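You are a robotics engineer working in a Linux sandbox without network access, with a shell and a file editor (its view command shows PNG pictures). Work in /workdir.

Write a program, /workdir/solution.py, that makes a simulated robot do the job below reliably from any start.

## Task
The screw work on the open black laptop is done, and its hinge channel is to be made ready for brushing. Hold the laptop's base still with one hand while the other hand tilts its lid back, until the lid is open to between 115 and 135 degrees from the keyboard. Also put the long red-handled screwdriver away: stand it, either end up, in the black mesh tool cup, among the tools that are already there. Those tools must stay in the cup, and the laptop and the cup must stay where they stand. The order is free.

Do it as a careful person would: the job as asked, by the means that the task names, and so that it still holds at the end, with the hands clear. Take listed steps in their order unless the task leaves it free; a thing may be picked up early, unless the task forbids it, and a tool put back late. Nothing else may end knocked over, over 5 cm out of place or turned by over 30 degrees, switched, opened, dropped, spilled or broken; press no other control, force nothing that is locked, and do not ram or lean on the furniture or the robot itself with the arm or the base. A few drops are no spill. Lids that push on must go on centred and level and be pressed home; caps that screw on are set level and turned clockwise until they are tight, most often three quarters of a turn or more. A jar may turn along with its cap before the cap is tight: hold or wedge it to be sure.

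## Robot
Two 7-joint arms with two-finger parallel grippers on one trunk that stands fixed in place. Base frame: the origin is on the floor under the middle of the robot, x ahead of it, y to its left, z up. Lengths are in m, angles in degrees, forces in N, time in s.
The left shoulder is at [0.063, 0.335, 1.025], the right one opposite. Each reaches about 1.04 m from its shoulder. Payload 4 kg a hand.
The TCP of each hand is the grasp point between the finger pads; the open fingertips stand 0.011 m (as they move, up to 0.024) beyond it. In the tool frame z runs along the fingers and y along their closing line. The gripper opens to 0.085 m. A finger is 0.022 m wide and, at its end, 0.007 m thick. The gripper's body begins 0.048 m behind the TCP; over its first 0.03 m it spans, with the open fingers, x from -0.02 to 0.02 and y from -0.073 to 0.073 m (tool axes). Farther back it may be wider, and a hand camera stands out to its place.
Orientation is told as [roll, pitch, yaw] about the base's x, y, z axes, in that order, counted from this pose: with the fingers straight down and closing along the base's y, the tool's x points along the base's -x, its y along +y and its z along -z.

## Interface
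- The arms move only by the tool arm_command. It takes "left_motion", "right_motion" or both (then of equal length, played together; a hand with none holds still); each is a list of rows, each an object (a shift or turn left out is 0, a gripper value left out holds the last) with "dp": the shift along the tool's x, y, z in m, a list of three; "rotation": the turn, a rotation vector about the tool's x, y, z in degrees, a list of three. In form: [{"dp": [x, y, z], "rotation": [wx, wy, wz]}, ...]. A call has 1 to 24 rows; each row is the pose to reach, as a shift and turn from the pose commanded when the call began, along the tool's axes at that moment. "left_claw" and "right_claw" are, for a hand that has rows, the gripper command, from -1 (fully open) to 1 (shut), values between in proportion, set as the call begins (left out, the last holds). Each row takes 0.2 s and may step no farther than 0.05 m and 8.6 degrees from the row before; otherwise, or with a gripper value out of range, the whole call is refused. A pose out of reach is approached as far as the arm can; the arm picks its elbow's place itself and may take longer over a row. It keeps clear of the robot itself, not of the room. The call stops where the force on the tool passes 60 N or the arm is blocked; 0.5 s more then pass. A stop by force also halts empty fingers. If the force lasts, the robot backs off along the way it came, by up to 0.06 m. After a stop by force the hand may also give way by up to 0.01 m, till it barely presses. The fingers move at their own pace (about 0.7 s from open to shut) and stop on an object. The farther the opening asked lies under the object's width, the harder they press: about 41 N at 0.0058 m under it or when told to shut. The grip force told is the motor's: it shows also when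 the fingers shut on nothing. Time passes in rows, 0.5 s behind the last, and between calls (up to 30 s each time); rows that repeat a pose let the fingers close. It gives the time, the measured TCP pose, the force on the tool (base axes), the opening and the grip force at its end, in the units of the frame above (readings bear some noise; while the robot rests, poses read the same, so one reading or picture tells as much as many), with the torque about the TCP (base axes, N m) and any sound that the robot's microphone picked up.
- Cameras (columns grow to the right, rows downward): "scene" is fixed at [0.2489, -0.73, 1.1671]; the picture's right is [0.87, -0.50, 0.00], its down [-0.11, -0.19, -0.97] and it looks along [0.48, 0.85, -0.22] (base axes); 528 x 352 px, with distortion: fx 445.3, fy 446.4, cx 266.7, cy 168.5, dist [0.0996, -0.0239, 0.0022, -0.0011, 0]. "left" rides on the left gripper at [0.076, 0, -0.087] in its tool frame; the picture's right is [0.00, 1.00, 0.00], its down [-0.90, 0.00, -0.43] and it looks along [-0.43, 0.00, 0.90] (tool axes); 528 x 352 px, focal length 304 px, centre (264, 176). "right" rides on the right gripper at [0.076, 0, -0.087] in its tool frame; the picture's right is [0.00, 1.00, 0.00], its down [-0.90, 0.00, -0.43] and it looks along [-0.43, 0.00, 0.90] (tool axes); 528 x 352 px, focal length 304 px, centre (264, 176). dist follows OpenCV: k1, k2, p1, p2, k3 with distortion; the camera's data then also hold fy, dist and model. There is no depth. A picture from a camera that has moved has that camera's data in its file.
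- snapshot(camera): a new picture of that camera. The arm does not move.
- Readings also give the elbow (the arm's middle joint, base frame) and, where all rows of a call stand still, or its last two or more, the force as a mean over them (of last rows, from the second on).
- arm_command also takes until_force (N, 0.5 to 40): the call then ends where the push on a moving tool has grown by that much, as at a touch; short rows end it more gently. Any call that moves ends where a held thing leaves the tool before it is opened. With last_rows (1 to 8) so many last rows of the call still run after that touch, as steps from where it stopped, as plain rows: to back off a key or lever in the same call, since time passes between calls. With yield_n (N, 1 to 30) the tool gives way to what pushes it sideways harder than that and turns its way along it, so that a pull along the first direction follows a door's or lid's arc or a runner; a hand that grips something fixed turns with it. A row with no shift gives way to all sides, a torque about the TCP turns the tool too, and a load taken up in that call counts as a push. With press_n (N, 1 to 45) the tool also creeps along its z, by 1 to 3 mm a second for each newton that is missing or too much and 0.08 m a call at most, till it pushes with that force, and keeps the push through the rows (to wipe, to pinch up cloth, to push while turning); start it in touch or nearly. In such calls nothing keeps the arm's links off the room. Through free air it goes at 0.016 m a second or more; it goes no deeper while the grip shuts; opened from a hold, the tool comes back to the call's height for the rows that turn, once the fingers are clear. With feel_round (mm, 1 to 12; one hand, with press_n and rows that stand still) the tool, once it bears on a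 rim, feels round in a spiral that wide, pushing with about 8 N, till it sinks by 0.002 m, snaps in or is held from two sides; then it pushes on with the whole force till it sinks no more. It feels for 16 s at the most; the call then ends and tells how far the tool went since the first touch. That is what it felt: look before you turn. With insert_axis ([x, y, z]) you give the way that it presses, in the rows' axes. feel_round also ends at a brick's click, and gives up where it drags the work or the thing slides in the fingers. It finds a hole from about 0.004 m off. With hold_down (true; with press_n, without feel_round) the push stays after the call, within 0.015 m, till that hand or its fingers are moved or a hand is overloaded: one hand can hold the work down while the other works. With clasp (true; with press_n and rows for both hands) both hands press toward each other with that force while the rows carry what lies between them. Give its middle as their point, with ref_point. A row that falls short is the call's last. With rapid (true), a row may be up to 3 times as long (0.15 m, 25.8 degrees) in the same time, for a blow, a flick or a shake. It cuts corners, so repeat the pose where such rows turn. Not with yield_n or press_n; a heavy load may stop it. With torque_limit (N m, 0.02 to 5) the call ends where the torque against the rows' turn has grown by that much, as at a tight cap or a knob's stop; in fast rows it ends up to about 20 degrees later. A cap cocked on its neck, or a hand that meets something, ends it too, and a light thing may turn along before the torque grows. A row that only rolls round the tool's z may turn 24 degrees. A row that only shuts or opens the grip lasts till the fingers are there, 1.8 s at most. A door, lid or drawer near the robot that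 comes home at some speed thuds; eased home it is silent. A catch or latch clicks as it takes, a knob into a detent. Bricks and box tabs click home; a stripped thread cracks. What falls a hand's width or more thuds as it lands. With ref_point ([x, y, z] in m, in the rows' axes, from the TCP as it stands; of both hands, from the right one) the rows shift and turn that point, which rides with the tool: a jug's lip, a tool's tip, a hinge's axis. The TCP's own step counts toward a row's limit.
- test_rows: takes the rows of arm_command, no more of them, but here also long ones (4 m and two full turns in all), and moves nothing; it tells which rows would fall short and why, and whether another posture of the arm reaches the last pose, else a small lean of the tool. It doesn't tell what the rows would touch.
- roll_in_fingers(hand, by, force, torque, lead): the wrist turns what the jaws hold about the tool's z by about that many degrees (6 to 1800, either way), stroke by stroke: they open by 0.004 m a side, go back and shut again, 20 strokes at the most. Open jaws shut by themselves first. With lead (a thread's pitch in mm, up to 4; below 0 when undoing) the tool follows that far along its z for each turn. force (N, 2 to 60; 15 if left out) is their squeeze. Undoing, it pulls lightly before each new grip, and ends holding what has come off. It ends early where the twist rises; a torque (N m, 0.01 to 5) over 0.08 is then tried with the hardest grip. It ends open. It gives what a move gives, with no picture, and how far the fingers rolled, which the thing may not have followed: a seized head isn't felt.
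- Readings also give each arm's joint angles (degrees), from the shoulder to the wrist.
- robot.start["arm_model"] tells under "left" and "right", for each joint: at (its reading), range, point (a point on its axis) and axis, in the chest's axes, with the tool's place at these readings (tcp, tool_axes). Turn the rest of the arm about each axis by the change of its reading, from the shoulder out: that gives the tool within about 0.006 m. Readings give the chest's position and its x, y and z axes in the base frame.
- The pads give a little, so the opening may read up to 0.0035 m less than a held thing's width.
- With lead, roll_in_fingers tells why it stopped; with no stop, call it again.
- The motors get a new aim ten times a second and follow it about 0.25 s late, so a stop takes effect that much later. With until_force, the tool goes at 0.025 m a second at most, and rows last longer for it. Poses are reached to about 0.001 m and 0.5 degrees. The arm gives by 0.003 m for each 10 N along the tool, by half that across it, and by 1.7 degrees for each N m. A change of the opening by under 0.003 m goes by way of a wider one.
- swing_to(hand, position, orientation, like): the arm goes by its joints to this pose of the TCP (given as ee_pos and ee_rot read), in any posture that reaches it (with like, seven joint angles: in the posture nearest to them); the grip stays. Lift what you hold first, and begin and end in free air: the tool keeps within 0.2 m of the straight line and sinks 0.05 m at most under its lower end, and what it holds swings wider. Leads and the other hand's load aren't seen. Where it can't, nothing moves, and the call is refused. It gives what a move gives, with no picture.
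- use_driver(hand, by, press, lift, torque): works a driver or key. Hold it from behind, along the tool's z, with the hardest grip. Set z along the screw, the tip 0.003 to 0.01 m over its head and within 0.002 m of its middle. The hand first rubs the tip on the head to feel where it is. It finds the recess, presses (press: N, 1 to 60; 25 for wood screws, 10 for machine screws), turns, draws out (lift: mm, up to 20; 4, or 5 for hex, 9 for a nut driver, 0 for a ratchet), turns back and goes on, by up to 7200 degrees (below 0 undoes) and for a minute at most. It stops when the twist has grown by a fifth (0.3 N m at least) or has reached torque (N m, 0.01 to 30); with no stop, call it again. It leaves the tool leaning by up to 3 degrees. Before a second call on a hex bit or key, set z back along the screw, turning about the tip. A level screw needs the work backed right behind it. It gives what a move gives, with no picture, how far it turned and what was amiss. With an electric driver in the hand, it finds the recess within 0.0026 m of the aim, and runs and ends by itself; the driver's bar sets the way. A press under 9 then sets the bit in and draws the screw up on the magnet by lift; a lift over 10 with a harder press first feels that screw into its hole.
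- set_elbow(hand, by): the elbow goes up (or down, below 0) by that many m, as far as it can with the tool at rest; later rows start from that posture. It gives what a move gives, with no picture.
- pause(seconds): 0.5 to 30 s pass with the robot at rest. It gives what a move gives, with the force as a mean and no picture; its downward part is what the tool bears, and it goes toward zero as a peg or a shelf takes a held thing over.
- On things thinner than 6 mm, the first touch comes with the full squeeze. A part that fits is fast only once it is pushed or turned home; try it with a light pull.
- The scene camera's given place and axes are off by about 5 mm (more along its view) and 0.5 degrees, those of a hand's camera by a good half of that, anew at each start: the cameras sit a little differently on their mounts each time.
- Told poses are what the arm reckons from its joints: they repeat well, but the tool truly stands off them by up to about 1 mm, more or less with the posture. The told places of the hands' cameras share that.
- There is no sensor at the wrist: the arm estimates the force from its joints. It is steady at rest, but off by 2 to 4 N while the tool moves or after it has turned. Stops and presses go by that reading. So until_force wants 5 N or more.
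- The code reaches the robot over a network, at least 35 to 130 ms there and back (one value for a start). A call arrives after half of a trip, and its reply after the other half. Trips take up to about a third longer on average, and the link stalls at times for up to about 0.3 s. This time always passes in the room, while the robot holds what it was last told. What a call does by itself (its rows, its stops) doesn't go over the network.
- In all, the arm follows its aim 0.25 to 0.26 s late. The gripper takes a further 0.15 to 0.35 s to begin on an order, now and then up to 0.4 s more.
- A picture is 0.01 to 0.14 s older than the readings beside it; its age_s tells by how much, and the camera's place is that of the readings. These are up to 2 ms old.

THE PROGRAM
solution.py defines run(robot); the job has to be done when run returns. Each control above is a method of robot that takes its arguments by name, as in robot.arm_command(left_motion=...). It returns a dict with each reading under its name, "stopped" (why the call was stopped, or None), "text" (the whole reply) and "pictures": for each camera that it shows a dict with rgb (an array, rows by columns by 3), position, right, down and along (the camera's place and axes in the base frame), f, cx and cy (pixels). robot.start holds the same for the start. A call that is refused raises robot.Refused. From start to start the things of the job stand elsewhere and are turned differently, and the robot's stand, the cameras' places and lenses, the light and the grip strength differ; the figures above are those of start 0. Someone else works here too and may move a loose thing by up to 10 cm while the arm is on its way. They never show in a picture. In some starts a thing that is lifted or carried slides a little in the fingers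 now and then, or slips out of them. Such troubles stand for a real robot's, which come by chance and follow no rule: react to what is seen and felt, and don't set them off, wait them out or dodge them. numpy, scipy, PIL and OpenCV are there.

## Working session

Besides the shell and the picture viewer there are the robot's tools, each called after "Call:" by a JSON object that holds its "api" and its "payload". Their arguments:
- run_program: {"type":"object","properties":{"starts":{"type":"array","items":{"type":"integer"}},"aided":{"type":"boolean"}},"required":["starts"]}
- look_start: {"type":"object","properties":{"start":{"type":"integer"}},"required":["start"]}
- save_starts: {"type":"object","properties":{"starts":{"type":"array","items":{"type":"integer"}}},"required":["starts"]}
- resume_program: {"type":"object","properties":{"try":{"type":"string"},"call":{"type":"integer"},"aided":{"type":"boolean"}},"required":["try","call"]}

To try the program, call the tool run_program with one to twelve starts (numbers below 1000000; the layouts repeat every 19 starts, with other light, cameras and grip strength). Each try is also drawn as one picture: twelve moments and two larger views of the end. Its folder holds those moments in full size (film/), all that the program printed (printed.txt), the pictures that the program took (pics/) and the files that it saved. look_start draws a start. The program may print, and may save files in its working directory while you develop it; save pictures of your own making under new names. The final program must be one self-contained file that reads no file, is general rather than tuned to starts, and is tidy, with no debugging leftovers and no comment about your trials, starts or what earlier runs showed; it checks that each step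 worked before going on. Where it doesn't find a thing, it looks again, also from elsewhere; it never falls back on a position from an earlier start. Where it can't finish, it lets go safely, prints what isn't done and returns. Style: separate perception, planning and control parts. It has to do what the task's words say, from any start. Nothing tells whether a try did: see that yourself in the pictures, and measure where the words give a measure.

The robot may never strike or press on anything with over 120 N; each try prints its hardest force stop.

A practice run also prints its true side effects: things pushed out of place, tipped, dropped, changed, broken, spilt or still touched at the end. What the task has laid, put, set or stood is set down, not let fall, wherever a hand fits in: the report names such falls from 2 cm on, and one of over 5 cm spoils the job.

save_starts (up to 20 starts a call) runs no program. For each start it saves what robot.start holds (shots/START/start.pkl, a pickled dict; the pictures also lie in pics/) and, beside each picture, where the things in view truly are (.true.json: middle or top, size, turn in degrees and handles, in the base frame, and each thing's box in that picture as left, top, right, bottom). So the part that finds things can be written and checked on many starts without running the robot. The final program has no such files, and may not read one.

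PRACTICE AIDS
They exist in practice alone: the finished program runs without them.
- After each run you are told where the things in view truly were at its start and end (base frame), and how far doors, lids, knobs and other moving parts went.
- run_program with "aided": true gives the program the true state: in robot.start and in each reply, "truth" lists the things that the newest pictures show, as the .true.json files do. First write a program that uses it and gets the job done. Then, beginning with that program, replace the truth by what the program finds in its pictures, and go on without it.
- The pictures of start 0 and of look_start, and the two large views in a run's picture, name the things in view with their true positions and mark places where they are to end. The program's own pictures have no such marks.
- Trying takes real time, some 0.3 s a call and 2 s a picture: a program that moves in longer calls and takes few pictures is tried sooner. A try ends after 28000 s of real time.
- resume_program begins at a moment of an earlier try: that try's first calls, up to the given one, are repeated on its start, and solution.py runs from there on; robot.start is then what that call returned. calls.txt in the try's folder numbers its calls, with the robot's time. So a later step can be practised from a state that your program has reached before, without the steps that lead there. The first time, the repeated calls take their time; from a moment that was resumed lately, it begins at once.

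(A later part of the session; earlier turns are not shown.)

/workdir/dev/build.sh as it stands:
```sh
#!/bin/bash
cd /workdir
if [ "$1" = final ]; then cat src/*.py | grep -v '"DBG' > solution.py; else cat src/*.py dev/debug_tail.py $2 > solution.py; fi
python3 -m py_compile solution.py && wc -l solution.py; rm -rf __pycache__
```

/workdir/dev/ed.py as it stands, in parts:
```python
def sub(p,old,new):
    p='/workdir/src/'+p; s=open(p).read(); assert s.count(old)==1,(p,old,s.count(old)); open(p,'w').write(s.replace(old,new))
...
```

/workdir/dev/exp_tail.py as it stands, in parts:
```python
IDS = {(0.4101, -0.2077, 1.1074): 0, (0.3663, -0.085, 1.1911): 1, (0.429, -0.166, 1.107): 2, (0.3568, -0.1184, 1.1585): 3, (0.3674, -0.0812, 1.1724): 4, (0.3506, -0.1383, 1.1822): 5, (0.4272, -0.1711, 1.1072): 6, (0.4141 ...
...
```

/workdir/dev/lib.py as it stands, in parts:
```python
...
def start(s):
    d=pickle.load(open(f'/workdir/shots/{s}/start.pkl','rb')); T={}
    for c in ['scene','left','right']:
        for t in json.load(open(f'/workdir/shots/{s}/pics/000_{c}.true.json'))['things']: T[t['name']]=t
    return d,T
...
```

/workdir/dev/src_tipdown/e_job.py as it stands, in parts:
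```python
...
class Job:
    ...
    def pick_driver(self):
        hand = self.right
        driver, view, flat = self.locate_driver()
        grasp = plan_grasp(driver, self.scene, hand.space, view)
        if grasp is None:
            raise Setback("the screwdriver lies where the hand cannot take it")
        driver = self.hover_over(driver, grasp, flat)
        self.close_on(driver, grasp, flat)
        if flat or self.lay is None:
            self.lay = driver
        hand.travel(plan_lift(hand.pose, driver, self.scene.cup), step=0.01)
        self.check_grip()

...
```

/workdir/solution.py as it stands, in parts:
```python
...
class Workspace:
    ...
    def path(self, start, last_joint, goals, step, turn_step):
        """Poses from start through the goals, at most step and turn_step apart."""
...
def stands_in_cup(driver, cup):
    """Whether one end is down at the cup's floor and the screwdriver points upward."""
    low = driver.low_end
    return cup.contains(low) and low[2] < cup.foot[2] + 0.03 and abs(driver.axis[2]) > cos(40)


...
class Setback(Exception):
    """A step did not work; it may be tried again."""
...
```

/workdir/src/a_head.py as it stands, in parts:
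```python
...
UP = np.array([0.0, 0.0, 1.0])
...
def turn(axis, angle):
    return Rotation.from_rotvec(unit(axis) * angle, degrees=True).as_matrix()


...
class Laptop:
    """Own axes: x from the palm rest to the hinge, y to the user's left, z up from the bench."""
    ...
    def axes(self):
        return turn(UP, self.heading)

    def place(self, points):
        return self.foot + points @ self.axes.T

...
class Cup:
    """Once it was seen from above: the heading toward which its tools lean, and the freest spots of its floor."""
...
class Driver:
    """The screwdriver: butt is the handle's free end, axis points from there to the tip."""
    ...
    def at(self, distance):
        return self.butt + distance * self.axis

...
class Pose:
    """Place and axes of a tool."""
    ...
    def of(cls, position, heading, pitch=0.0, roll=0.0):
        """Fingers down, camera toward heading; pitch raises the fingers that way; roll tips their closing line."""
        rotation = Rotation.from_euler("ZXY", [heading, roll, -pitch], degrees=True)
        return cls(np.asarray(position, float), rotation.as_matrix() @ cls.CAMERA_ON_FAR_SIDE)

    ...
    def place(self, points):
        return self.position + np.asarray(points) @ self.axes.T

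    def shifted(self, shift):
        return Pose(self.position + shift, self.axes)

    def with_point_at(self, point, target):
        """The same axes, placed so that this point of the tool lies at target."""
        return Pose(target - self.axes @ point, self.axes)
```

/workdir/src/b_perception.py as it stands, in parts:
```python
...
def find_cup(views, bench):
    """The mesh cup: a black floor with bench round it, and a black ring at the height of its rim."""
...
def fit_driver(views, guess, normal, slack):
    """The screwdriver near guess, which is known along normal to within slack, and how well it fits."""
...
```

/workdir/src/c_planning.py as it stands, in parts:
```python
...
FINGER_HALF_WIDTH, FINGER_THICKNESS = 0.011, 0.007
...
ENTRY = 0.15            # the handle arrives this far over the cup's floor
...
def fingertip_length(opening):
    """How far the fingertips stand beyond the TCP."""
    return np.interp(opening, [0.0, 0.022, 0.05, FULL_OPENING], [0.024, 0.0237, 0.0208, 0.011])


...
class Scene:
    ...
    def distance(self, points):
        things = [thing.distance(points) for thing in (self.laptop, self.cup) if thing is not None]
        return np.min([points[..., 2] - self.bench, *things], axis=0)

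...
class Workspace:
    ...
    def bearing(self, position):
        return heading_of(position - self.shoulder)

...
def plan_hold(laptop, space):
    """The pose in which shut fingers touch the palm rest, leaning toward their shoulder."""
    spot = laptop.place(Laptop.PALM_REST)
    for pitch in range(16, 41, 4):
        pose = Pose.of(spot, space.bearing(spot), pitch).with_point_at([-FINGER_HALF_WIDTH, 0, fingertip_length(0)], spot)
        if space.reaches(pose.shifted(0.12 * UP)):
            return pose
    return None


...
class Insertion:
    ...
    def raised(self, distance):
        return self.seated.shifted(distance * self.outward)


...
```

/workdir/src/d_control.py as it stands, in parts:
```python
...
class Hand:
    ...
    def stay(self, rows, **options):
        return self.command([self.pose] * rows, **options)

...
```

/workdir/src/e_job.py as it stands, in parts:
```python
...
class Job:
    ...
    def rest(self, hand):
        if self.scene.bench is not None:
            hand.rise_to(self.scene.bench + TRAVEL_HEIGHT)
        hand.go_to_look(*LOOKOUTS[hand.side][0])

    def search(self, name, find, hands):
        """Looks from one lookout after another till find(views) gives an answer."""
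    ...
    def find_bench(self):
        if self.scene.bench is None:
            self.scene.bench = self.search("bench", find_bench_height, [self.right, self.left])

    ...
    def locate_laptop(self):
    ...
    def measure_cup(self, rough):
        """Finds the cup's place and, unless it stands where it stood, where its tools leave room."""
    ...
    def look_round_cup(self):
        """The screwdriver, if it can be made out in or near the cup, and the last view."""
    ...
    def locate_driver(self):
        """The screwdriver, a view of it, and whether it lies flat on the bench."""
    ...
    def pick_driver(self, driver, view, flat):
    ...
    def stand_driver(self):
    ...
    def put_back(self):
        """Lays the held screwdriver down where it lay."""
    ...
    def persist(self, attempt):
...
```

```bash
cd /workdir; cat src/e_job.py; cat dev/debug_tail.py; cat dev/tail_drop.py; cat dev/mk_tail.py; cat dev/ed.py
```

```text
# ======================================================================================
# The job
# ======================================================================================

# Camera places and aims for a general look at the bench; the first of each is the hand's resting place.
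LOOKOUTS = {
    "right": [((0.54, -0.20, 1.27), (0.66, -0.17, 0.77)), ((0.62, -0.36, 1.25), (0.70, -0.36, 0.77)),
              ((0.68, -0.12, 1.25), (0.84, -0.10, 0.77)), ((0.48, -0.04, 1.25), (0.60, 0.02, 0.77))],
    "left": [((0.54, 0.26, 1.27), (0.68, 0.14, 0.77)), ((0.60, 0.10, 1.27), (0.72, 0.04, 0.77)),
             ((0.46, 0.30, 1.27), (0.62, 0.28, 0.77))],
}
CUP_LOOKOUTS = [(0.0, 0.08, 0.0), (-0.10, -0.08, 0.0), (0.0, -0.12, 0.0), (0.05, 0.04, 0.0)]    # from over its middle
HOLD_FORCE = 15.0
LID_ACCEPTED = (119.0, 132.0)
CUP_TOLERANCE = 0.009       # two measures of a cup that has not moved agree within this
FLOOR_TOLERANCE = 0.008     # a handle that stops this near to the cup's floor is down
# Free spots to try in turn, and how high on the other tools' tips the handle may come to rest there.
SEATINGS = [(0, FLOOR_TOLERANCE), (0, 0.015), (1, 0.015), (2, 0.025), (0, 0.035)]
ATTEMPTS = 5


class Job:
    def __init__(self, robot):
        link = Link(robot)
        self.left, self.right = Hand(link, "left"), Hand(link, "right")
        self.scene = Scene()
        self.held = None        # the screwdriver in the right tool's frame
        self.lay = None         # the screwdriver where it last lay on the bench, and the pose that took it

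    # ---- looking round ----

    def rest(self, hand):
        if self.scene.bench is not None:
            hand.rise_to(self.scene.bench + TRAVEL_HEIGHT)
        hand.go_to_look(*LOOKOUTS[hand.side][0])

    def search(self, name, find, hands):
        """Looks from one lookout after another till find(views) gives an answer."""
        views = []
        for hand in hands:
            self.rest(hand)
            views.append(hand.look())
        found = find(views)
        for hand in hands:
            for lookout in LOOKOUTS[hand.side][1:]:
                if found is None:
                    views.append(hand.look_from(*lookout))
                    found = find(views[-2:])
                    self.rest(hand)
        if found is None:
            raise Setback(f"the {name} was not found")
        return found

    def find_bench(self):
        if self.scene.bench is None:
            self.scene.bench = self.search("bench", find_bench_height, [self.right, self.left])

    # ---- the lid ----

    def watch_laptop(self, laptop):
        """Measures the laptop from over its left side, where the left hand is clear of the right arm."""
        view = self.left.look_from(laptop.place(np.array([-0.06, 0.12, 0.50])),
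                                   laptop.place(np.array([0.075, 0.02, 0.05])), laptop.heading)
        return fit_laptop([view], laptop, 0.01) or find_laptop([view], self.scene.bench, 0.01)

    def locate_laptop(self):
        laptop = self.scene.laptop and self.watch_laptop(self.scene.laptop)
        if laptop is None:
            rough = self.search("open laptop", lambda views: find_laptop(views, self.scene.bench, 0.02),
                                [self.left, self.right])
            laptop = self.watch_laptop(rough)
        if laptop is None:
            raise Setback("the laptop could not be measured")
        self.scene.laptop, self.scene.bench = laptop, laptop.foot[2]
        print("DBG laptop", np.round(laptop.foot, 4))
        return laptop

    def hold_base(self, laptop):
        """Presses the right hand on the palm rest, and corrects the laptop's place by that touch."""
        hand = self.right
        touch = plan_hold(laptop, hand.space)
        if touch is None:
            raise Setback("the palm rest is out of reach")
        hand.travel(hand.space.eased(touch.shifted(TRAVEL_HEIGHT * UP)), touch.shifted(0.12 * UP),
                    touch.shifted(0.03 * UP), opening=0.0)
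        view = self.left.look()
        again = fit_laptop([view], laptop, 0.002)
        if again is None or np.linalg.norm(again.foot - laptop.foot) > 0.008 or abs(again.heading - laptop.heading) > 3:
            raise Setback("the laptop is no longer where it was seen")
        if not hand.move(touch.shifted(-0.015 * UP), step=0.0015, until_force=7.0):
            raise Setback("the palm rest was not felt")
        hand.stay(5, press_n=HOLD_FORCE, hold_down=True, insert_axis=(-hand.pose.axes[2]).tolist())
        higher = hand.pose.position[2] - touch.position[2]
        if abs(higher) > 0.012:
            raise Setback("the right hand does not rest on the palm rest")
        self.check_hold()
        self.scene.bench += higher
        print("DBG felt", round(self.scene.bench, 4))
        felt = Laptop(laptop.foot + higher * UP, laptop.heading, laptop.angle)
        self.scene.laptop = fit_laptop([view], felt, 0.0003) or felt

    def check_hold(self):
        if self.right.reading("ft_force")[2] < HOLD_FORCE / 2:
            raise Setback("the right hand does not press on the base")

    def push_lid(self, laptop, goal):
        """Pushes the lid from its angle to goal with the left hand, checking the hold on the way."""
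        hand = self.left
        angles = np.arange(goal, laptop.angle - 9.0, -1.0)[::-1]
        before = plan_push(laptop, angles[0])
        hand.travel(before.shifted(0.06 * UP), opening=0.0)
        try:
            hand.travel(before, step=0.005, until_force=12.0)
            for part in np.array_split(angles[1:], 4):
                self.check_hold()
                hand.travel(*[plan_push(laptop, angle) for angle in part], until_force=20.0)
        finally:
            back = hand.pose.shifted(-0.04 * hand.pose.axes[:, 2])
            hand.move(back, step=0.01)
            hand.move(back.shifted(0.06 * UP))

    def tilt_lid(self):
        """One attempt at the lid; says whether it now stands as asked."""
        self.find_bench()
        laptop = self.locate_laptop()
        if laptop.angle < LID_ACCEPTED[0]:
            self.hold_base(laptop)
            self.push_lid(Laptop(self.scene.laptop.foot, self.scene.laptop.heading, laptop.angle), LID_GOAL)
            self.rest(self.left)
            self.right.travel(self.right.pose.shifted(0.04 * UP), step=0.01)
            self.rest(self.right)
            before, laptop = self.scene.laptop, self.locate_laptop()
            print(f"The base moved by {1000 * np.linalg.norm((laptop.foot - before.foot)[:2]):.0f} mm.")
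        print(f"The lid stands at {laptop.angle:.0f} degrees.")
        return LID_ACCEPTED[0] <= laptop.angle <= LID_ACCEPTED[1]

    # ---- finding the cup and the screwdriver ----

    def look_into_cup(self, cup):
        """The right hand's view from straight over the cup, which it turns aside from what it holds."""
        hand, eye = self.right, cup.foot + LOOK_HEIGHT * UP
        if self.held is None:
            hand.go_to_look(eye, cup.foot - 0.09 * level(0.0))
        else:
            self.carry(hand.space.look_pose(eye, cup.foot - 0.09 * level(0.0) + 0.15 * level(90.0), 0.0))
        return hand.look()

    def measure_cup(self, rough):
        """Finds the cup's place and, unless it stands where it stood, where its tools leave room."""
        for _ in range(3):
            view = self.look_into_cup(rough)
            cup, known = fit_cup([view], rough)[0] or find_cup([view], self.scene.bench), self.scene.cup
            if cup is None:
                break
            if np.linalg.norm(cup.foot - rough.foot) > 0.015:
                rough = cup
                continue
            if known is not None and np.linalg.norm(cup.foot - known.foot) < CUP_TOLERANCE:
                self.scene.cup = Cup(cup.foot, known.crowd, known.spots)
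                return
            crowd = find_crowd(view, cup)
            if crowd is None:
                crowd = self.right.space.bearing(cup.foot) + 180.0
            self.scene.cup = Cup(cup.foot, crowd, find_free_spots(view, cup, crowd))
            print("DBG cup", np.round(cup.foot, 4), round(crowd, 1), [(round(1000*np.linalg.norm(s)), round(heading_of(s))) for s in self.scene.cup.spots])
            return
        raise Setback("the cup could not be measured")

    def watch_cup(self, nearer=0.0):
        """The left hand's view of the cup and of the space over it, across the right hand's fingers."""
        foot = self.scene.cup.foot
        heading = np.clip(heading_of(self.right.pose.axes[:, 2]) - 120.0, -70.0, -35.0)
        aim = foot + 0.15 * UP
        return self.left.look_from(foot - (0.30 - nearer) * level(heading) + 0.40 * UP, aim, heading - 90.0)

    def look_round_cup(self):
        """The screwdriver, if it can be made out in or near the cup, and the last view."""
        cup, views, driver = self.scene.cup, [], None
        for offset in CUP_LOOKOUTS:
            views.append(self.right.look_from(cup.foot + LOOK_HEIGHT * UP + offset, cup.foot - 0.05 * level(0.0)))
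            if len(views) > 1:
                driver = (find_driver(views, self.scene.bench)
                          or find_standing_driver(views[-2:], fit_cup(views, cup)[0] or cup))
            if driver is not None:
                break
        return driver, views[-1]

    def locate_driver(self):
        """The screwdriver, a view of it, and whether it lies flat on the bench."""
        bench = self.scene.bench
        if self.lay is not None:
            driver, view = self.look_round_cup()
            if driver is not None and driver.middle[2] > bench + 0.045:
                return driver, view, False
        ends = self.search("red screwdriver", lambda views: spot_handle(views, bench), [self.right, self.left])
        middle, across = ends.mean(axis=0), unit(np.cross(ends[1] - ends[0], UP))
        views = []
        for offset in (-0.06, 0.06, 0.0):
            views.append(self.right.look_from(middle + LOOK_HEIGHT * UP + offset * across, middle))
            driver = find_driver(views, bench)
            if driver is not None:
                flat = abs(driver.axis[2]) < sin(4) and driver.middle[2] < bench + Driver.RADIUS + 0.007
                print("DBG driver", np.round(driver.butt, 4), np.round(driver.axis, 3), flat)
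                return fit_driver(views, driver.lying_on(bench), UP, 0.0003)[0] if flat else driver, views[-1], flat
        raise Setback("the screwdriver could not be measured")

    # ---- taking the screwdriver ----

    def hover_over(self, driver, grasp, flat):
        """Brings the open fingers to just before the shaft and measures it again from there."""
        hand = self.right
        pose = grasp.pose(driver)
        hover = pose.shifted(-HOVER * pose.axes[:, 2])
        near = hover.shifted(0.10 * UP)
        above = near.shifted(max(self.scene.bench + TRAVEL_HEIGHT - near.position[2], 0.0) * UP)
        hand.travel(hand.space.eased(above), hand.space.eased(near), opening=GRASP_OPENING)
        hand.travel(hover, step=0.01, until_force=15.0)
        if self.scene.cup.contains(driver.middle):
            return driver
        again, support = fit_driver([hand.look()], driver, UP if flat else pose.axes[:, 2], 0.0003 if flat else 0.002)
        print("DBG hover", grasp, np.round(again.middle - driver.middle, 4), round(support, 2))
        if support < 0.4 or np.linalg.norm(again.middle - driver.middle) > 0.008:
            raise Setback("the screwdriver is no longer where it was seen")
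        return again

    def close_on(self, driver, grasp, flat):
        """Takes the shaft. On the bench the fingertips feel their way down, for the deepest grip."""
        hand, pose = self.right, grasp.pose(driver)
        hand.travel(pose.shifted(-0.025 * pose.axes[:, 2]), step=0.01)
        if hand.move(pose.shifted(-0.009 * UP) if flat else pose, step=0.002, until_force=7.0):
            if (pose.position - hand.pose.position) @ pose.axes[:, 2] > 0.004:
                raise Setback("the fingers met something beside the screwdriver")
            hand.travel(hand.pose.shifted(-0.001 * pose.axes[:, 2]))
        hand.stay(4, opening=0.0)
        if not hand.holds_shaft:
            raise Setback("the fingers did not close on the shaft")
        held, centred = driver.relative_to(hand.pose), np.array([1.0, 0.0, 1.0])
        self.held = Driver(held.butt * centred, unit(held.axis * centred))

    def pick_driver(self, driver, view, flat):
        hand = self.right
        grasp = plan_grasp(driver, self.scene, hand.space, view)
        if grasp is None:
            raise Setback("the hand cannot take the screwdriver where it is")
        driver = self.hover_over(driver, grasp, flat)
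        self.close_on(driver, grasp, flat)
        if flat or self.lay is None:
            self.lay = driver, hand.pose
        hand.travel(plan_lift(hand.pose, driver, self.scene.cup), step=0.01)
        self.check_grip()

    def check_grip(self):
        if not self.right.holds_shaft:
            raise Setback("the screwdriver slipped out of the fingers")

    def carry(self, goal):
        hand = self.right
        hand.travel(*plan_carry(hand.pose, hand.last_joint, goal, self.held, self.scene, hand.space), step=0.025)
        self.check_grip()

    # ---- standing it in the cup ----

    def remeasure(self):
        """Updates the screwdriver's place in the hand; gives how far its butt has shifted, and the cup as seen."""
        for nearer in (0.0, 0.05, -0.04):
            view = self.watch_cup(nearer)
            self.check_grip()
            pose, known = self.right.pose, self.scene.cup
            cup = fit_cup([view], known)[0] or find_cup([view], self.scene.bench)
            if cup is None:
                continue
            if np.linalg.norm(cup.foot - known.foot) < CUP_TOLERANCE:
                view.align(cup.foot + Cup.HEIGHT / 2 * UP, known.foot + Cup.HEIGHT / 2 * UP)
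            seen = find_held_driver(view, pose, self.held.carried_by(pose))
            if seen is not None:
                before, self.held = self.held, seen.relative_to(pose)
                print("DBG held", np.round(self.held.butt, 4), np.round(self.held.tip, 4), np.round(self.held.butt - before.butt, 4), np.round(cup.foot - known.foot, 4), self.right.reading("width"))
                return np.linalg.norm(self.held.butt - before.butt), cup
        raise Setback("the screwdriver and the cup could not be seen together")

    def insertion(self, spot, near=None):
        plan = plan_insertion(self.held, spot, self.scene, self.right.space, near)
        if plan is None:
            raise Setback("the hand cannot stand the screwdriver in the cup from this grip")
        return plan

    def line_up(self, spot):
        """Brings the butt to just over the rim, in line with this free spot, and sees that it is there."""
        hand, plan, height = self.right, self.insertion(spot), ENTRY
        self.carry(plan.raised(ENTRY))
        for _ in range(7):
            shift, cup = self.remeasure()
            if np.linalg.norm(cup.foot - self.scene.cup.foot) > CUP_TOLERANCE:
                self.rest(self.left)
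                self.measure_cup(cup)
                plan, height = self.insertion(spot), ENTRY
                self.carry(plan.raised(ENTRY))
                continue
            plan = self.insertion(spot, hand.pose)
            if height < ENTRY and shift < 0.006:
                hand.travel(plan.raised(height - 0.005), step=0.005, turn_step=2.0)
                return plan
            if height < ENTRY:
                hand.travel(hand.pose.shifted(0.04 * UP), step=0.01)
            height = Cup.HEIGHT + 0.02
            hand.travel(plan.raised(ENTRY), step=0.01, turn_step=3.0)
            hand.travel(plan.raised(height), step=0.005, until_force=8.0)
        raise Setback("the screwdriver could not be lined up with the cup")

    def lower_into_cup(self, plan):
        """Feels down toward the cup's floor; gives how far over it the handle came to rest."""
        hand, gap = self.right, np.inf
        for _ in range(4):
            hand.move(plan.raised(-0.006), step=0.002, until_force=6.0)
            self.check_grip()
            before, gap = gap, hand.pose.place(self.held.butt)[2] - self.scene.cup.foot[2] - Cup.FLOOR
            print("DBG gap", round(gap, 4))
            if gap < FLOOR_TOLERANCE or before - gap < 0.003:
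                break
        return gap

    def stand_driver(self):
        for spot, allowed in SEATINGS:
            plan = self.line_up(spot)
            if self.lower_into_cup(plan) < allowed:
                self.release(0.07)
                return
            self.right.travel(plan.raised(ENTRY), step=0.008)
        raise Setback("the handle did not get down into the cup")

    def release(self, back):
        """Opens the fingers by little at first, so that what they held settles, and draws back from it."""
        hand, width = self.right, self.right.reading("width")
        if hand.grips:
            hand.stay(4, opening=width + 0.009)
            hand.stay(3, opening=width + 0.021)
        self.held = None
        hand.travel(hand.space.eased(hand.pose.shifted(-back * hand.pose.axes[:, 2])), step=0.01)
        hand.rise_to(self.scene.bench + TRAVEL_HEIGHT)

    def stow_driver(self):
        """One attempt at the screwdriver; says whether it now stands in the cup."""
        self.find_bench()
        rough = self.search("tool cup", lambda views: find_cup(views, self.scene.bench), [self.right, self.left])
        self.measure_cup(rough)
        self.pick_driver(*self.locate_driver())
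        self.stand_driver()
        self.rest(self.left)
        driver, cup = self.look_round_cup()[0], self.scene.cup
        if driver is None:
            raise Setback("the screwdriver was not seen in the cup")
        print("DBG final butt", np.round(driver.butt - cup.foot, 4), "mid", np.round(driver.at(0.106), 4))
        print(f"The screwdriver leans by {np.degrees(np.arccos(abs(driver.axis[2]))):.0f} degrees.")
        return stands_in_cup(driver, cup)

    # ---- setbacks ----

    def put_back(self):
        """Lays the held screwdriver down where it lay."""
        hand, place = self.right, plan_laying(self.held, *self.lay)
        if self.scene.cup.contains(hand.pose.place(self.held.butt)):
            hand.travel(plan_lift(hand.pose, self.held.carried_by(hand.pose), self.scene.cup), step=0.008)
        self.carry(hand.space.eased(place.shifted(0.18 * UP)))
        hand.move(hand.space.eased(place.shifted(0.09 * UP)), hand.space.eased(place.shifted(-0.006 * UP)),
                  step=0.004, until_force=7.0)
        self.release(HOVER)

    def clear_hands(self):
        """Lets go safely and takes both hands to their resting places."""
        hand = self.right
        self.rest(self.left)
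        if self.held is not None and hand.holds_shaft:
            self.put_back()
        elif self.held is not None or hand.grips:
            self.release(HOVER)
        self.rest(hand)

    def persist(self, attempt):
        for _ in range(ATTEMPTS):
            done = False
            try:
                done = attempt()
            except (Setback, ValueError, cv2.error) as setback:
                print(f"Setback: {setback}.")
            try:
                self.clear_hands()
            except Setback as setback:
                print(f"Setback while clearing the hands: {setback}.")
            if done:
                return True
        return False


def run(robot):
    job = Job(robot)
    steps = {"tilting the lid back": job.tilt_lid, "standing the screwdriver in the cup": job.stow_driver}
    undone = [name for name, attempt in steps.items() if not job.persist(attempt)]
    print("Not done: " + " and ".join(undone) + "." if undone else "Done.")


_call = Link.call
def _logged(self, control, **a):
    s = _call(self, control, **a)
    r = self.readings
    h = 'left' if 'left_motion' in a else 'right'
    LOG.write(f"{r['time']} {h[0]} n{len(a.get(h+'_motion',[]))} {[k for k in a if 'motion' not in k]} {r[h+'_ee_pos']} {r[h+'_ee_rot']} F{r[h+'_ft_force']} w{r[h+'_width']} g{r[h+'_finger_force']} q{np.round(r[h+'_joint angles']).astype(int).tolist()} {s or ''} {[l for l in r['text'].splitlines() if not l.startswith(('left','right','chest','time','stopped'))] or ''}\n"); LOG.flush()
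    return s
Link.call = _logged
_look = Hand.look
def _looked(self):
    v = _look(self)
    LOG.write(f"look {self.side} {self.mount_error}\n"); LOG.flush()
    return v
Hand.look = _looked
_run = run
def run(robot):
    global LOG
    LOG = open('log.txt', 'w')
    _run(robot)
def run(robot):
    global LOG
    LOG = open('log.txt', 'w')
    n = min(IDS.items(), key=lambda kv: np.linalg.norm(np.subtract(kv[0], robot.start['right_ee_pos'])))[1]
    f = {22: 0.5, 23: 0.75, 25: 0.35, 26: 0.42, 27: None}[n]
    print('start', n, 'drop at', f)
    job = Job(robot); job.find_bench(); job.locate_laptop()
    todo = [True]
    def let_go():
        todo.clear(); print('LET GO at', np.round(job.right.pose.place(job.held.butt), 3))
        job.right.stay(3, opening=0.012); job.right.stay(3, opening=0.0)
    carry, lower = job.carry, job.lower_into_cup
    def carry2(goal):
        h = job.right
        if todo and f is not None:
            way = plan_carry(h.pose, h.last_joint, goal, job.held, job.scene, h.space)
            h.travel(*way[:int(f * len(way)) + 1]); let_go()
        carry(goal)
    def lower2(plan):
        if todo: let_go()
        return lower(plan)
    job.carry, job.lower_into_cup = carry2, lower2
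    if n == 27:
        try: job.stow_driver()
        except Setback as e: print(e); job.clear_hands()
    else: print(job.persist(job.stow_driver))
import pickle,sys
ids={tuple(pickle.load(open(f'/workdir/shots/{s}/start.pkl','rb'))['right_ee_pos']):s for s in range(39)}
open('/workdir/dev/exp_tail.py','w').write(f'IDS = {ids}\n'+open(sys.argv[1]).read())
def sub(p,old,new):
    p='/workdir/src/'+p; s=open(p).read(); assert s.count(old)==1,(p,old,s.count(old)); open(p,'w').write(s.replace(old,new))
def between(p,a,b,new):
    p='/workdir/src/'+p; s=open(p).read(); i=s.index(a); j=s.index(b,i); open(p,'w').write(s[:i]+new+s[j:])
```

```bash
cd /workdir; python3 - <<'EOF'
import sys; sys.path.insert(0,'dev')
from ed import *
sub('e_job.py','''        self.pick_driver(*self.locate_driver())
        self.stand_driver()
        self.rest(self.left)
        driver, cup = self.look_round_cup()[0], self.scene.cup
        if driver is None:
            raise Setback("the screwdriver was not seen in the cup")
''','''        driver, view, flat = self.locate_driver()
        if not stands_in_cup(driver, self.scene.cup):
            self.pick_driver(driver, view, flat)
            self.stand_driver()
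            self.rest(self.left)
            driver = self.look_round_cup()[0]
        if driver is None:
            raise Setback("the screwdriver was not seen in the cup")
        cup = self.scene.cup
''')
EOF
grep -n '.\{121,\}' src/*.py | grep -v DBG; sed -n 100,118p src/b_perception.py; python3 -m pyflakes solution.py 2>&1 | head; ls runs | tail -20
```

```text
src/b_perception.py:291:    rgb = np.column_stack([map_coordinates(channel, [rows, columns], order=1) for channel in view.rgb.transpose(2, 0, 1)])
src/b_perception.py:413:    driver, support = max((fit_driver([view], guess, closing_line, 0.0003) for guess in guesses), key=lambda fit: fit[1])
src/c_planning.py:134:        pose = Pose.of(spot, space.bearing(spot), pitch).with_point_at([-FINGER_HALF_WIDTH, 0, fingertip_length(0)], spot)
src/c_planning.py:236:        poses = [plan.raised(0.03), plan.raised(ENTRY), plan.seated, plan.seated.shifted(-0.05 * plan.seated.axes[:, 2])]
            normals *= np.sign(np.sum(normals * (points - pixels[k].mean(axis=0)), axis=1))[:, None]
            others = [pixels[j][hulls[j]] for j in range(len(parts)) if j != k]
            free = np.array([all(cv2.pointPolygonTest(other, tuple(map(float, p)), False) < 0 for other in others)
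                             for p in points + 2.0 * normals], bool)
            pieces.append([a[free] for a in (start, end, share, points, normals)])
        self.start, self.end, self.share, self.points, self.normals = map(np.concatenate, zip(*pieces))

    def find_edges(self, layer, reach):
        """For each point, how far out along its normal the layer drops most steeply, and by how much."""
        steps = np.arange(-reach - 1.0, reach + 1.01, 0.5)
        profiles = self.view.sample(layer, self.points[:, None] + self.normals[:, None] * steps[:, None])
        drops, steps = profiles[:, :-4] - profiles[:, 4:], steps[2:-2]
        seen = np.isfinite(drops).all(axis=1)
        drops = np.nan_to_num(drops)
        best = np.argmax(drops * (1.0 - 0.3 * (steps / reach) ** 2), axis=1)
        strength = drops[np.arange(len(best)), best]
        weights = np.maximum(drops - 0.6 * strength[:, None], 0) * (np.abs(steps - steps[best, None]) <= 2.0)
        offset = weights @ steps / np.maximum(weights.sum(axis=1), 1e-9)
        return offset, np.where(seen, strength, np.nan)
python3.13: No module named pyflakes
009_start9
010_start10
010_start8
011_start2
011_start8
012_start11
013_start13
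013_start14
013_start15
013_start16
014_start20
014_start21
014_start22
014_start23
014_start24
015_start22
015_start23
015_start25
015_start26
015_start27
```

```bash
cd /workdir; python3 - <<'EOF'
import sys; sys.path.insert(0,'dev')
from ed import *
sub('b_perception.py','''    rgb = np.column_stack([map_coordinates(channel, [rows, columns], order=1) for channel in view.rgb.transpose(2, 0, 1)])
''','''    rgb = np.column_stack([map_coordinates(view.rgb[..., k], [rows, columns], order=1) for k in range(3)])
''')
sub('b_perception.py','''    driver, support = max((fit_driver([view], guess, closing_line, 0.0003) for guess in guesses), key=lambda fit: fit[1])
''','''    fits = [fit_driver([view], guess, closing_line, 0.0003) for guess in guesses]
    driver, support = max(fits, key=lambda fit: fit[1])
''')
sub('c_planning.py','''    spot = laptop.place(Laptop.PALM_REST)
    for pitch in range(16, 41, 4):
        pose = Pose.of(spot, space.bearing(spot), pitch).with_point_at([-FINGER_HALF_WIDTH, 0, fingertip_length(0)], spot)
''','''    spot, edge = laptop.place(Laptop.PALM_REST), [-FINGER_HALF_WIDTH, 0, fingertip_length(0)]
    for pitch in range(16, 41, 4):
        pose = Pose.of(spot, space.bearing(spot), pitch).with_point_at(edge, spot)
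''')
sub('c_planning.py','''        poses = [plan.raised(0.03), plan.raised(ENTRY), plan.seated, plan.seated.shifted(-0.05 * plan.seated.axes[:, 2])]
''','''        withdrawn = plan.seated.shifted(-0.05 * plan.seated.axes[:, 2])
        poses = [plan.raised(ENTRY), plan.raised(0.03), plan.seated, withdrawn]
''')
EOF
cat dev/lib.py; cat dev/t11.py; cat shots/0/pics/*scene*.true.json 2>/dev/null | head -60 || ls shots/0
```

```text
import sys,pickle,json,numpy as np,cv2,types,os,glob,time
sys.path.insert(0,'/workdir/dev')
from mont import mont
S=types.ModuleType('S'); sys.modules['S']=S
exec(compile(''.join(open(f).read() for f in sorted(glob.glob('/workdir/src/*.py'))),'solution','exec'),S.__dict__)
from scipy.spatial.transform import Rotation as Rot
np.set_printoptions(precision=4,suppress=True,linewidth=160)
def tool_of(pic):
    C=np.array([[0,1,0],[-0.9031,0,-0.4295],[-0.4295,0,0.9031]]).T
    R=Rot.from_matrix(np.c_[pic['right'],pic['down'],pic['along']]@C.T).as_matrix()
    return S.Pose(np.array(pic['position'])-R@np.array([0.076,0,-0.087]),R)
def loadpic(f):
    p=json.load(open(f[:-4]+'.json')); p['rgb']=cv2.imread(f)[...,::-1].copy(); return p
def start(s):
    d=pickle.load(open(f'/workdir/shots/{s}/start.pkl','rb')); T={}
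    for c in ['scene','left','right']:
        for t in json.load(open(f'/workdir/shots/{s}/pics/000_{c}.true.json'))['things']: T[t['name']]=t
    return d,T
def draw(view,partsets,scale=2):
    im=cv2.resize(np.clip(view.rgb*220,0,255).astype(np.uint8)[...,::-1],None,fx=scale,fy=scale,interpolation=cv2.INTER_CUBIC)
    for parts in partsets:
        for p in S.Outline(view,parts).points:
            q=((p+.5)*scale).astype(int)
            if 0<=q[0]<im.shape[1] and 0<=q[1]<im.shape[0]: im[q[1],q[0]]=(0,255,0); im[q[1],min(q[0]+1,im.shape[1]-1)]=(0,255,0)
    return im
import io,contextlib
def quiet(f,*a):
    with contextlib.redirect_stdout(io.StringIO()): return f(*a)
def runviews(run):
    """calibrated views of a run by file name"""
    V={}
    for side in ('left','right'):
        fs=sorted(glob.glob(f'/workdir/runs/{run}/pics/*_{side}.png')); P=[loadpic(f) for f in fs]
        e=quiet(S.measure_mount,S.View(P[1]))
        for f,p in zip(fs,P): V[os.path.basename(f)[:-4]]=S.View(p,e if e is not None else np.zeros(4))
    return dict(sorted(V.items()))
from lib import *
from multiprocessing import Pool
d=start(0)[0]; space=S.Workspace(d['arm_model']['right'],d['chest position'],d['chest axes'])
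sp=[0.028*S.level(-73)]
class Vw: darkness=staticmethod(lambda p:np.zeros(p.shape[:-1]))
def one(i):
    r=np.random.default_rng(i)
    o=np.array([r.choice([0,-.05,-.1]),r.choice([0,.05,.1]),0])
    sc=S.Scene(0.77,S.Laptop(np.array([.68,.126,.77])+o,-1,125),S.Cup(np.array([.69,-.27,.77])+o,185,sp))
    while True:
        if i<120: mid=np.array([.643,-.13,.7795])+o+r.uniform(.04,.1)*S.level(r.uniform(0,360)); h=180+r.uniform(-25,25)
        else: mid=np.array([.69,-.27,.7795])+o+r.uniform(.05,.17)*S.level(r.uniform(0,360)); h=r.uniform(0,360)
        dr=S.Driver(mid-.106*S.level(h),S.level(h))
        P=np.linspace(dr.butt,dr.tip,20)
        if min(sc.laptop.distance(P).min(),sc.cup.distance(P).min())>.008 and dr.at(.09)[0]>.56+o[0] and dr.butt[0]>.55+o[0]: break
    g=S.plan_grasp(dr,sc,space,Vw)
    return i<120,g is not None,np.round(mid-sc.cup.foot,3)[:2],round(h),o[:2]
with Pool(8) as p: R=p.map(one,range(240))
for k in (True,False):
    print(k,np.mean([r[1] for r in R if r[0]==k]))
    print([(r[2].tolist(),r[3]) for r in R if r[0]==k and not r[1]][:14])
{"time_s": 0.0, "things": [{"name": "open laptop", "centre": [0.68, 0.126, 0.779], "size": [0.303, 0.206, 0.018], "yaw": -91.0, "tilt": 0, "foot_top_z": [0.77, 0.788], "box": [184, 212, 323, 281]}, {"name": "laptop lid", "centre": [0.783, 0.123, 0.898], "handles": [[0.773, 0.124, 0.997]], "moves": "turns", "axis": [0.02, 1.0, 0.0], "pivot": [0.788, 0.124, 0.79], "now": 85.0, "shut_open": [0.0, 135.0], "box": [253, 135, 331, 251]}, {"name": "red screwdriver", "centre": [0.643, -0.13, 0.78], "size": [0.022, 0.019, 0.207], "yaw": -90.0, "tilt": 90, "foot_top_z": [0.77, 0.789], "box": [243, 275, 344, 310]}, {"name": "mesh tool cup", "centre": [0.69, -0.27, 0.82], "size": [0.088, 0.088, 0.101], "yaw": -90.0, "tilt":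 0, "foot_top_z": [0.77, 0.871], "box": [342, 257, 406, 351]}, {"name": "black screwdriver", "centre": [0.681, -0.248, 0.854], "size": [0.019, 0.016, 0.167], "yaw": -87.0, "tilt": 33, "foot_top_z": [0.777, 0.93], "box": [327, 232, 382, 312]}, {"name": "long nose pliers", "centre": [0.66, -0.271, 0.85], "size": [0.045, 0.008, 0.155], "yaw": -88.0, "tilt": 8, "foot_top_z": [0.773, 0.928], "box": [344, 236, 368, 333]}, {"name": "orange screwdriver", "centre": [0.686, -0.261, 0.838], "size": [0.015, 0.013, 0.148], "yaw": -89.0, "tilt": 30, "foot_top_z": [0.77, 0.905], "box": [347, 253, 380, 320]}, {"name": "teal precision screwdriver", "centre": [0.684, -0.286, 0.84], "size": [0.014, 0.014, 0.156], "yaw": -98.0, "tilt": 33, "foot_top_z": [0.769, 0.91], "box": [360, 260, 387, 324]}, {"name": "teal precision screwdriver", "centre": [0.683, -0.271, 0.833], "size": [0.014, 0.014, 0.146], "yaw": -88.0, "tilt": 36, "foot_top_z": [0.77, 0.897], "box": [346, 262, 385, 321]}, {"name": "grey precision screwdriver", "centre": [0.7, -0.263, 0.83], "size": [0.011, 0.011, 0.139], "yaw": -143.0, "tilt": 36, "foot_top_z": [0.77, 0.891], "box": [349, 249, 397, 333]}, {"name": "wad of old tape", "centre": [0.619, -0.311, 0.775], "corners": [[0.626, -0.306, 0.774], [0.617, -0.303, 0.775], [0.614, -0.32, 0.773], [0.616, -0.322, 0.773]], "top_z": 0.781}]}
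```

```bash
cd /workdir; cat > dev/tail_move.py <<'EOF'
def run(robot):
    global LOG
    LOG = open('log.txt', 'w')
    n = min(IDS.items(), key=lambda kv: np.linalg.norm(np.subtract(kv[0], robot.start['right_ee_pos'])))[1]
    print('start', n)
    job = Job(robot); job.find_bench(); job.locate_laptop()
    if n in (28, 29, 30):
        job.measure_cup(job.search("tool cup", lambda views: find_cup(views, job.scene.bench), [job.right, job.left]))
        job.pick_driver(*job.locate_driver())
        d, taken = job.lay
        rot, shift = {28: (35, (-0.02, -0.02, 0)), 29: (150, (0.02, 0.0, 0)), 30: (-130, (0.10, 0.0, 0))}[n]
        R = turn(UP, rot); mid = d.at(0.106) + shift
        new = Driver(mid - 0.106 * (R @ d.axis), R @ d.axis)
        P = np.linspace(new.butt, new.tip, 20)
        print('room', job.scene.laptop.distance(P).min(), job.scene.cup.distance(P).min())
        job.lay = new, Pose(taken.position, R @ taken.axes)
        try: job.put_back()
        except Setback as e: print('put', e)
        job.rest(job.right); job.lay = None; job.scene.cup = None
    if n == 31:
        pick, todo = job.pick_driver, [1]
        def pick2(*a):
            pick(*a)
            if todo:
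                todo.clear(); c = job.scene.cup; job.scene.cup = Cup(c.foot + (0.04, 0.04, 0), c.crowd, c.spots)
        job.pick_driver = pick2
    if n == 32:
        loc, todo = job.locate_driver, [1]
        def loc2():
            d, v, f = loc()
            if todo:
                todo.clear(); d = Driver(d.butt + (-0.02, 0.025, 0), d.axis)
            return d, v, f
        job.locate_driver = loc2
    if n == 33:
        lower, todo = job.lower_into_cup, [1]
        def lower2(plan):
            if todo:
                todo.clear(); job.right.stay(3, opening=0.012); job.right.stay(3, opening=0.0)
            return lower(plan)
        job.lower_into_cup = lower2
    print(job.persist(job.stow_driver))
EOF
cd dev && python3 mk_tail.py tail_move.py && cd .. && dev/build.sh debug dev/exp_tail.py
```

```text
1528 solution.py
```

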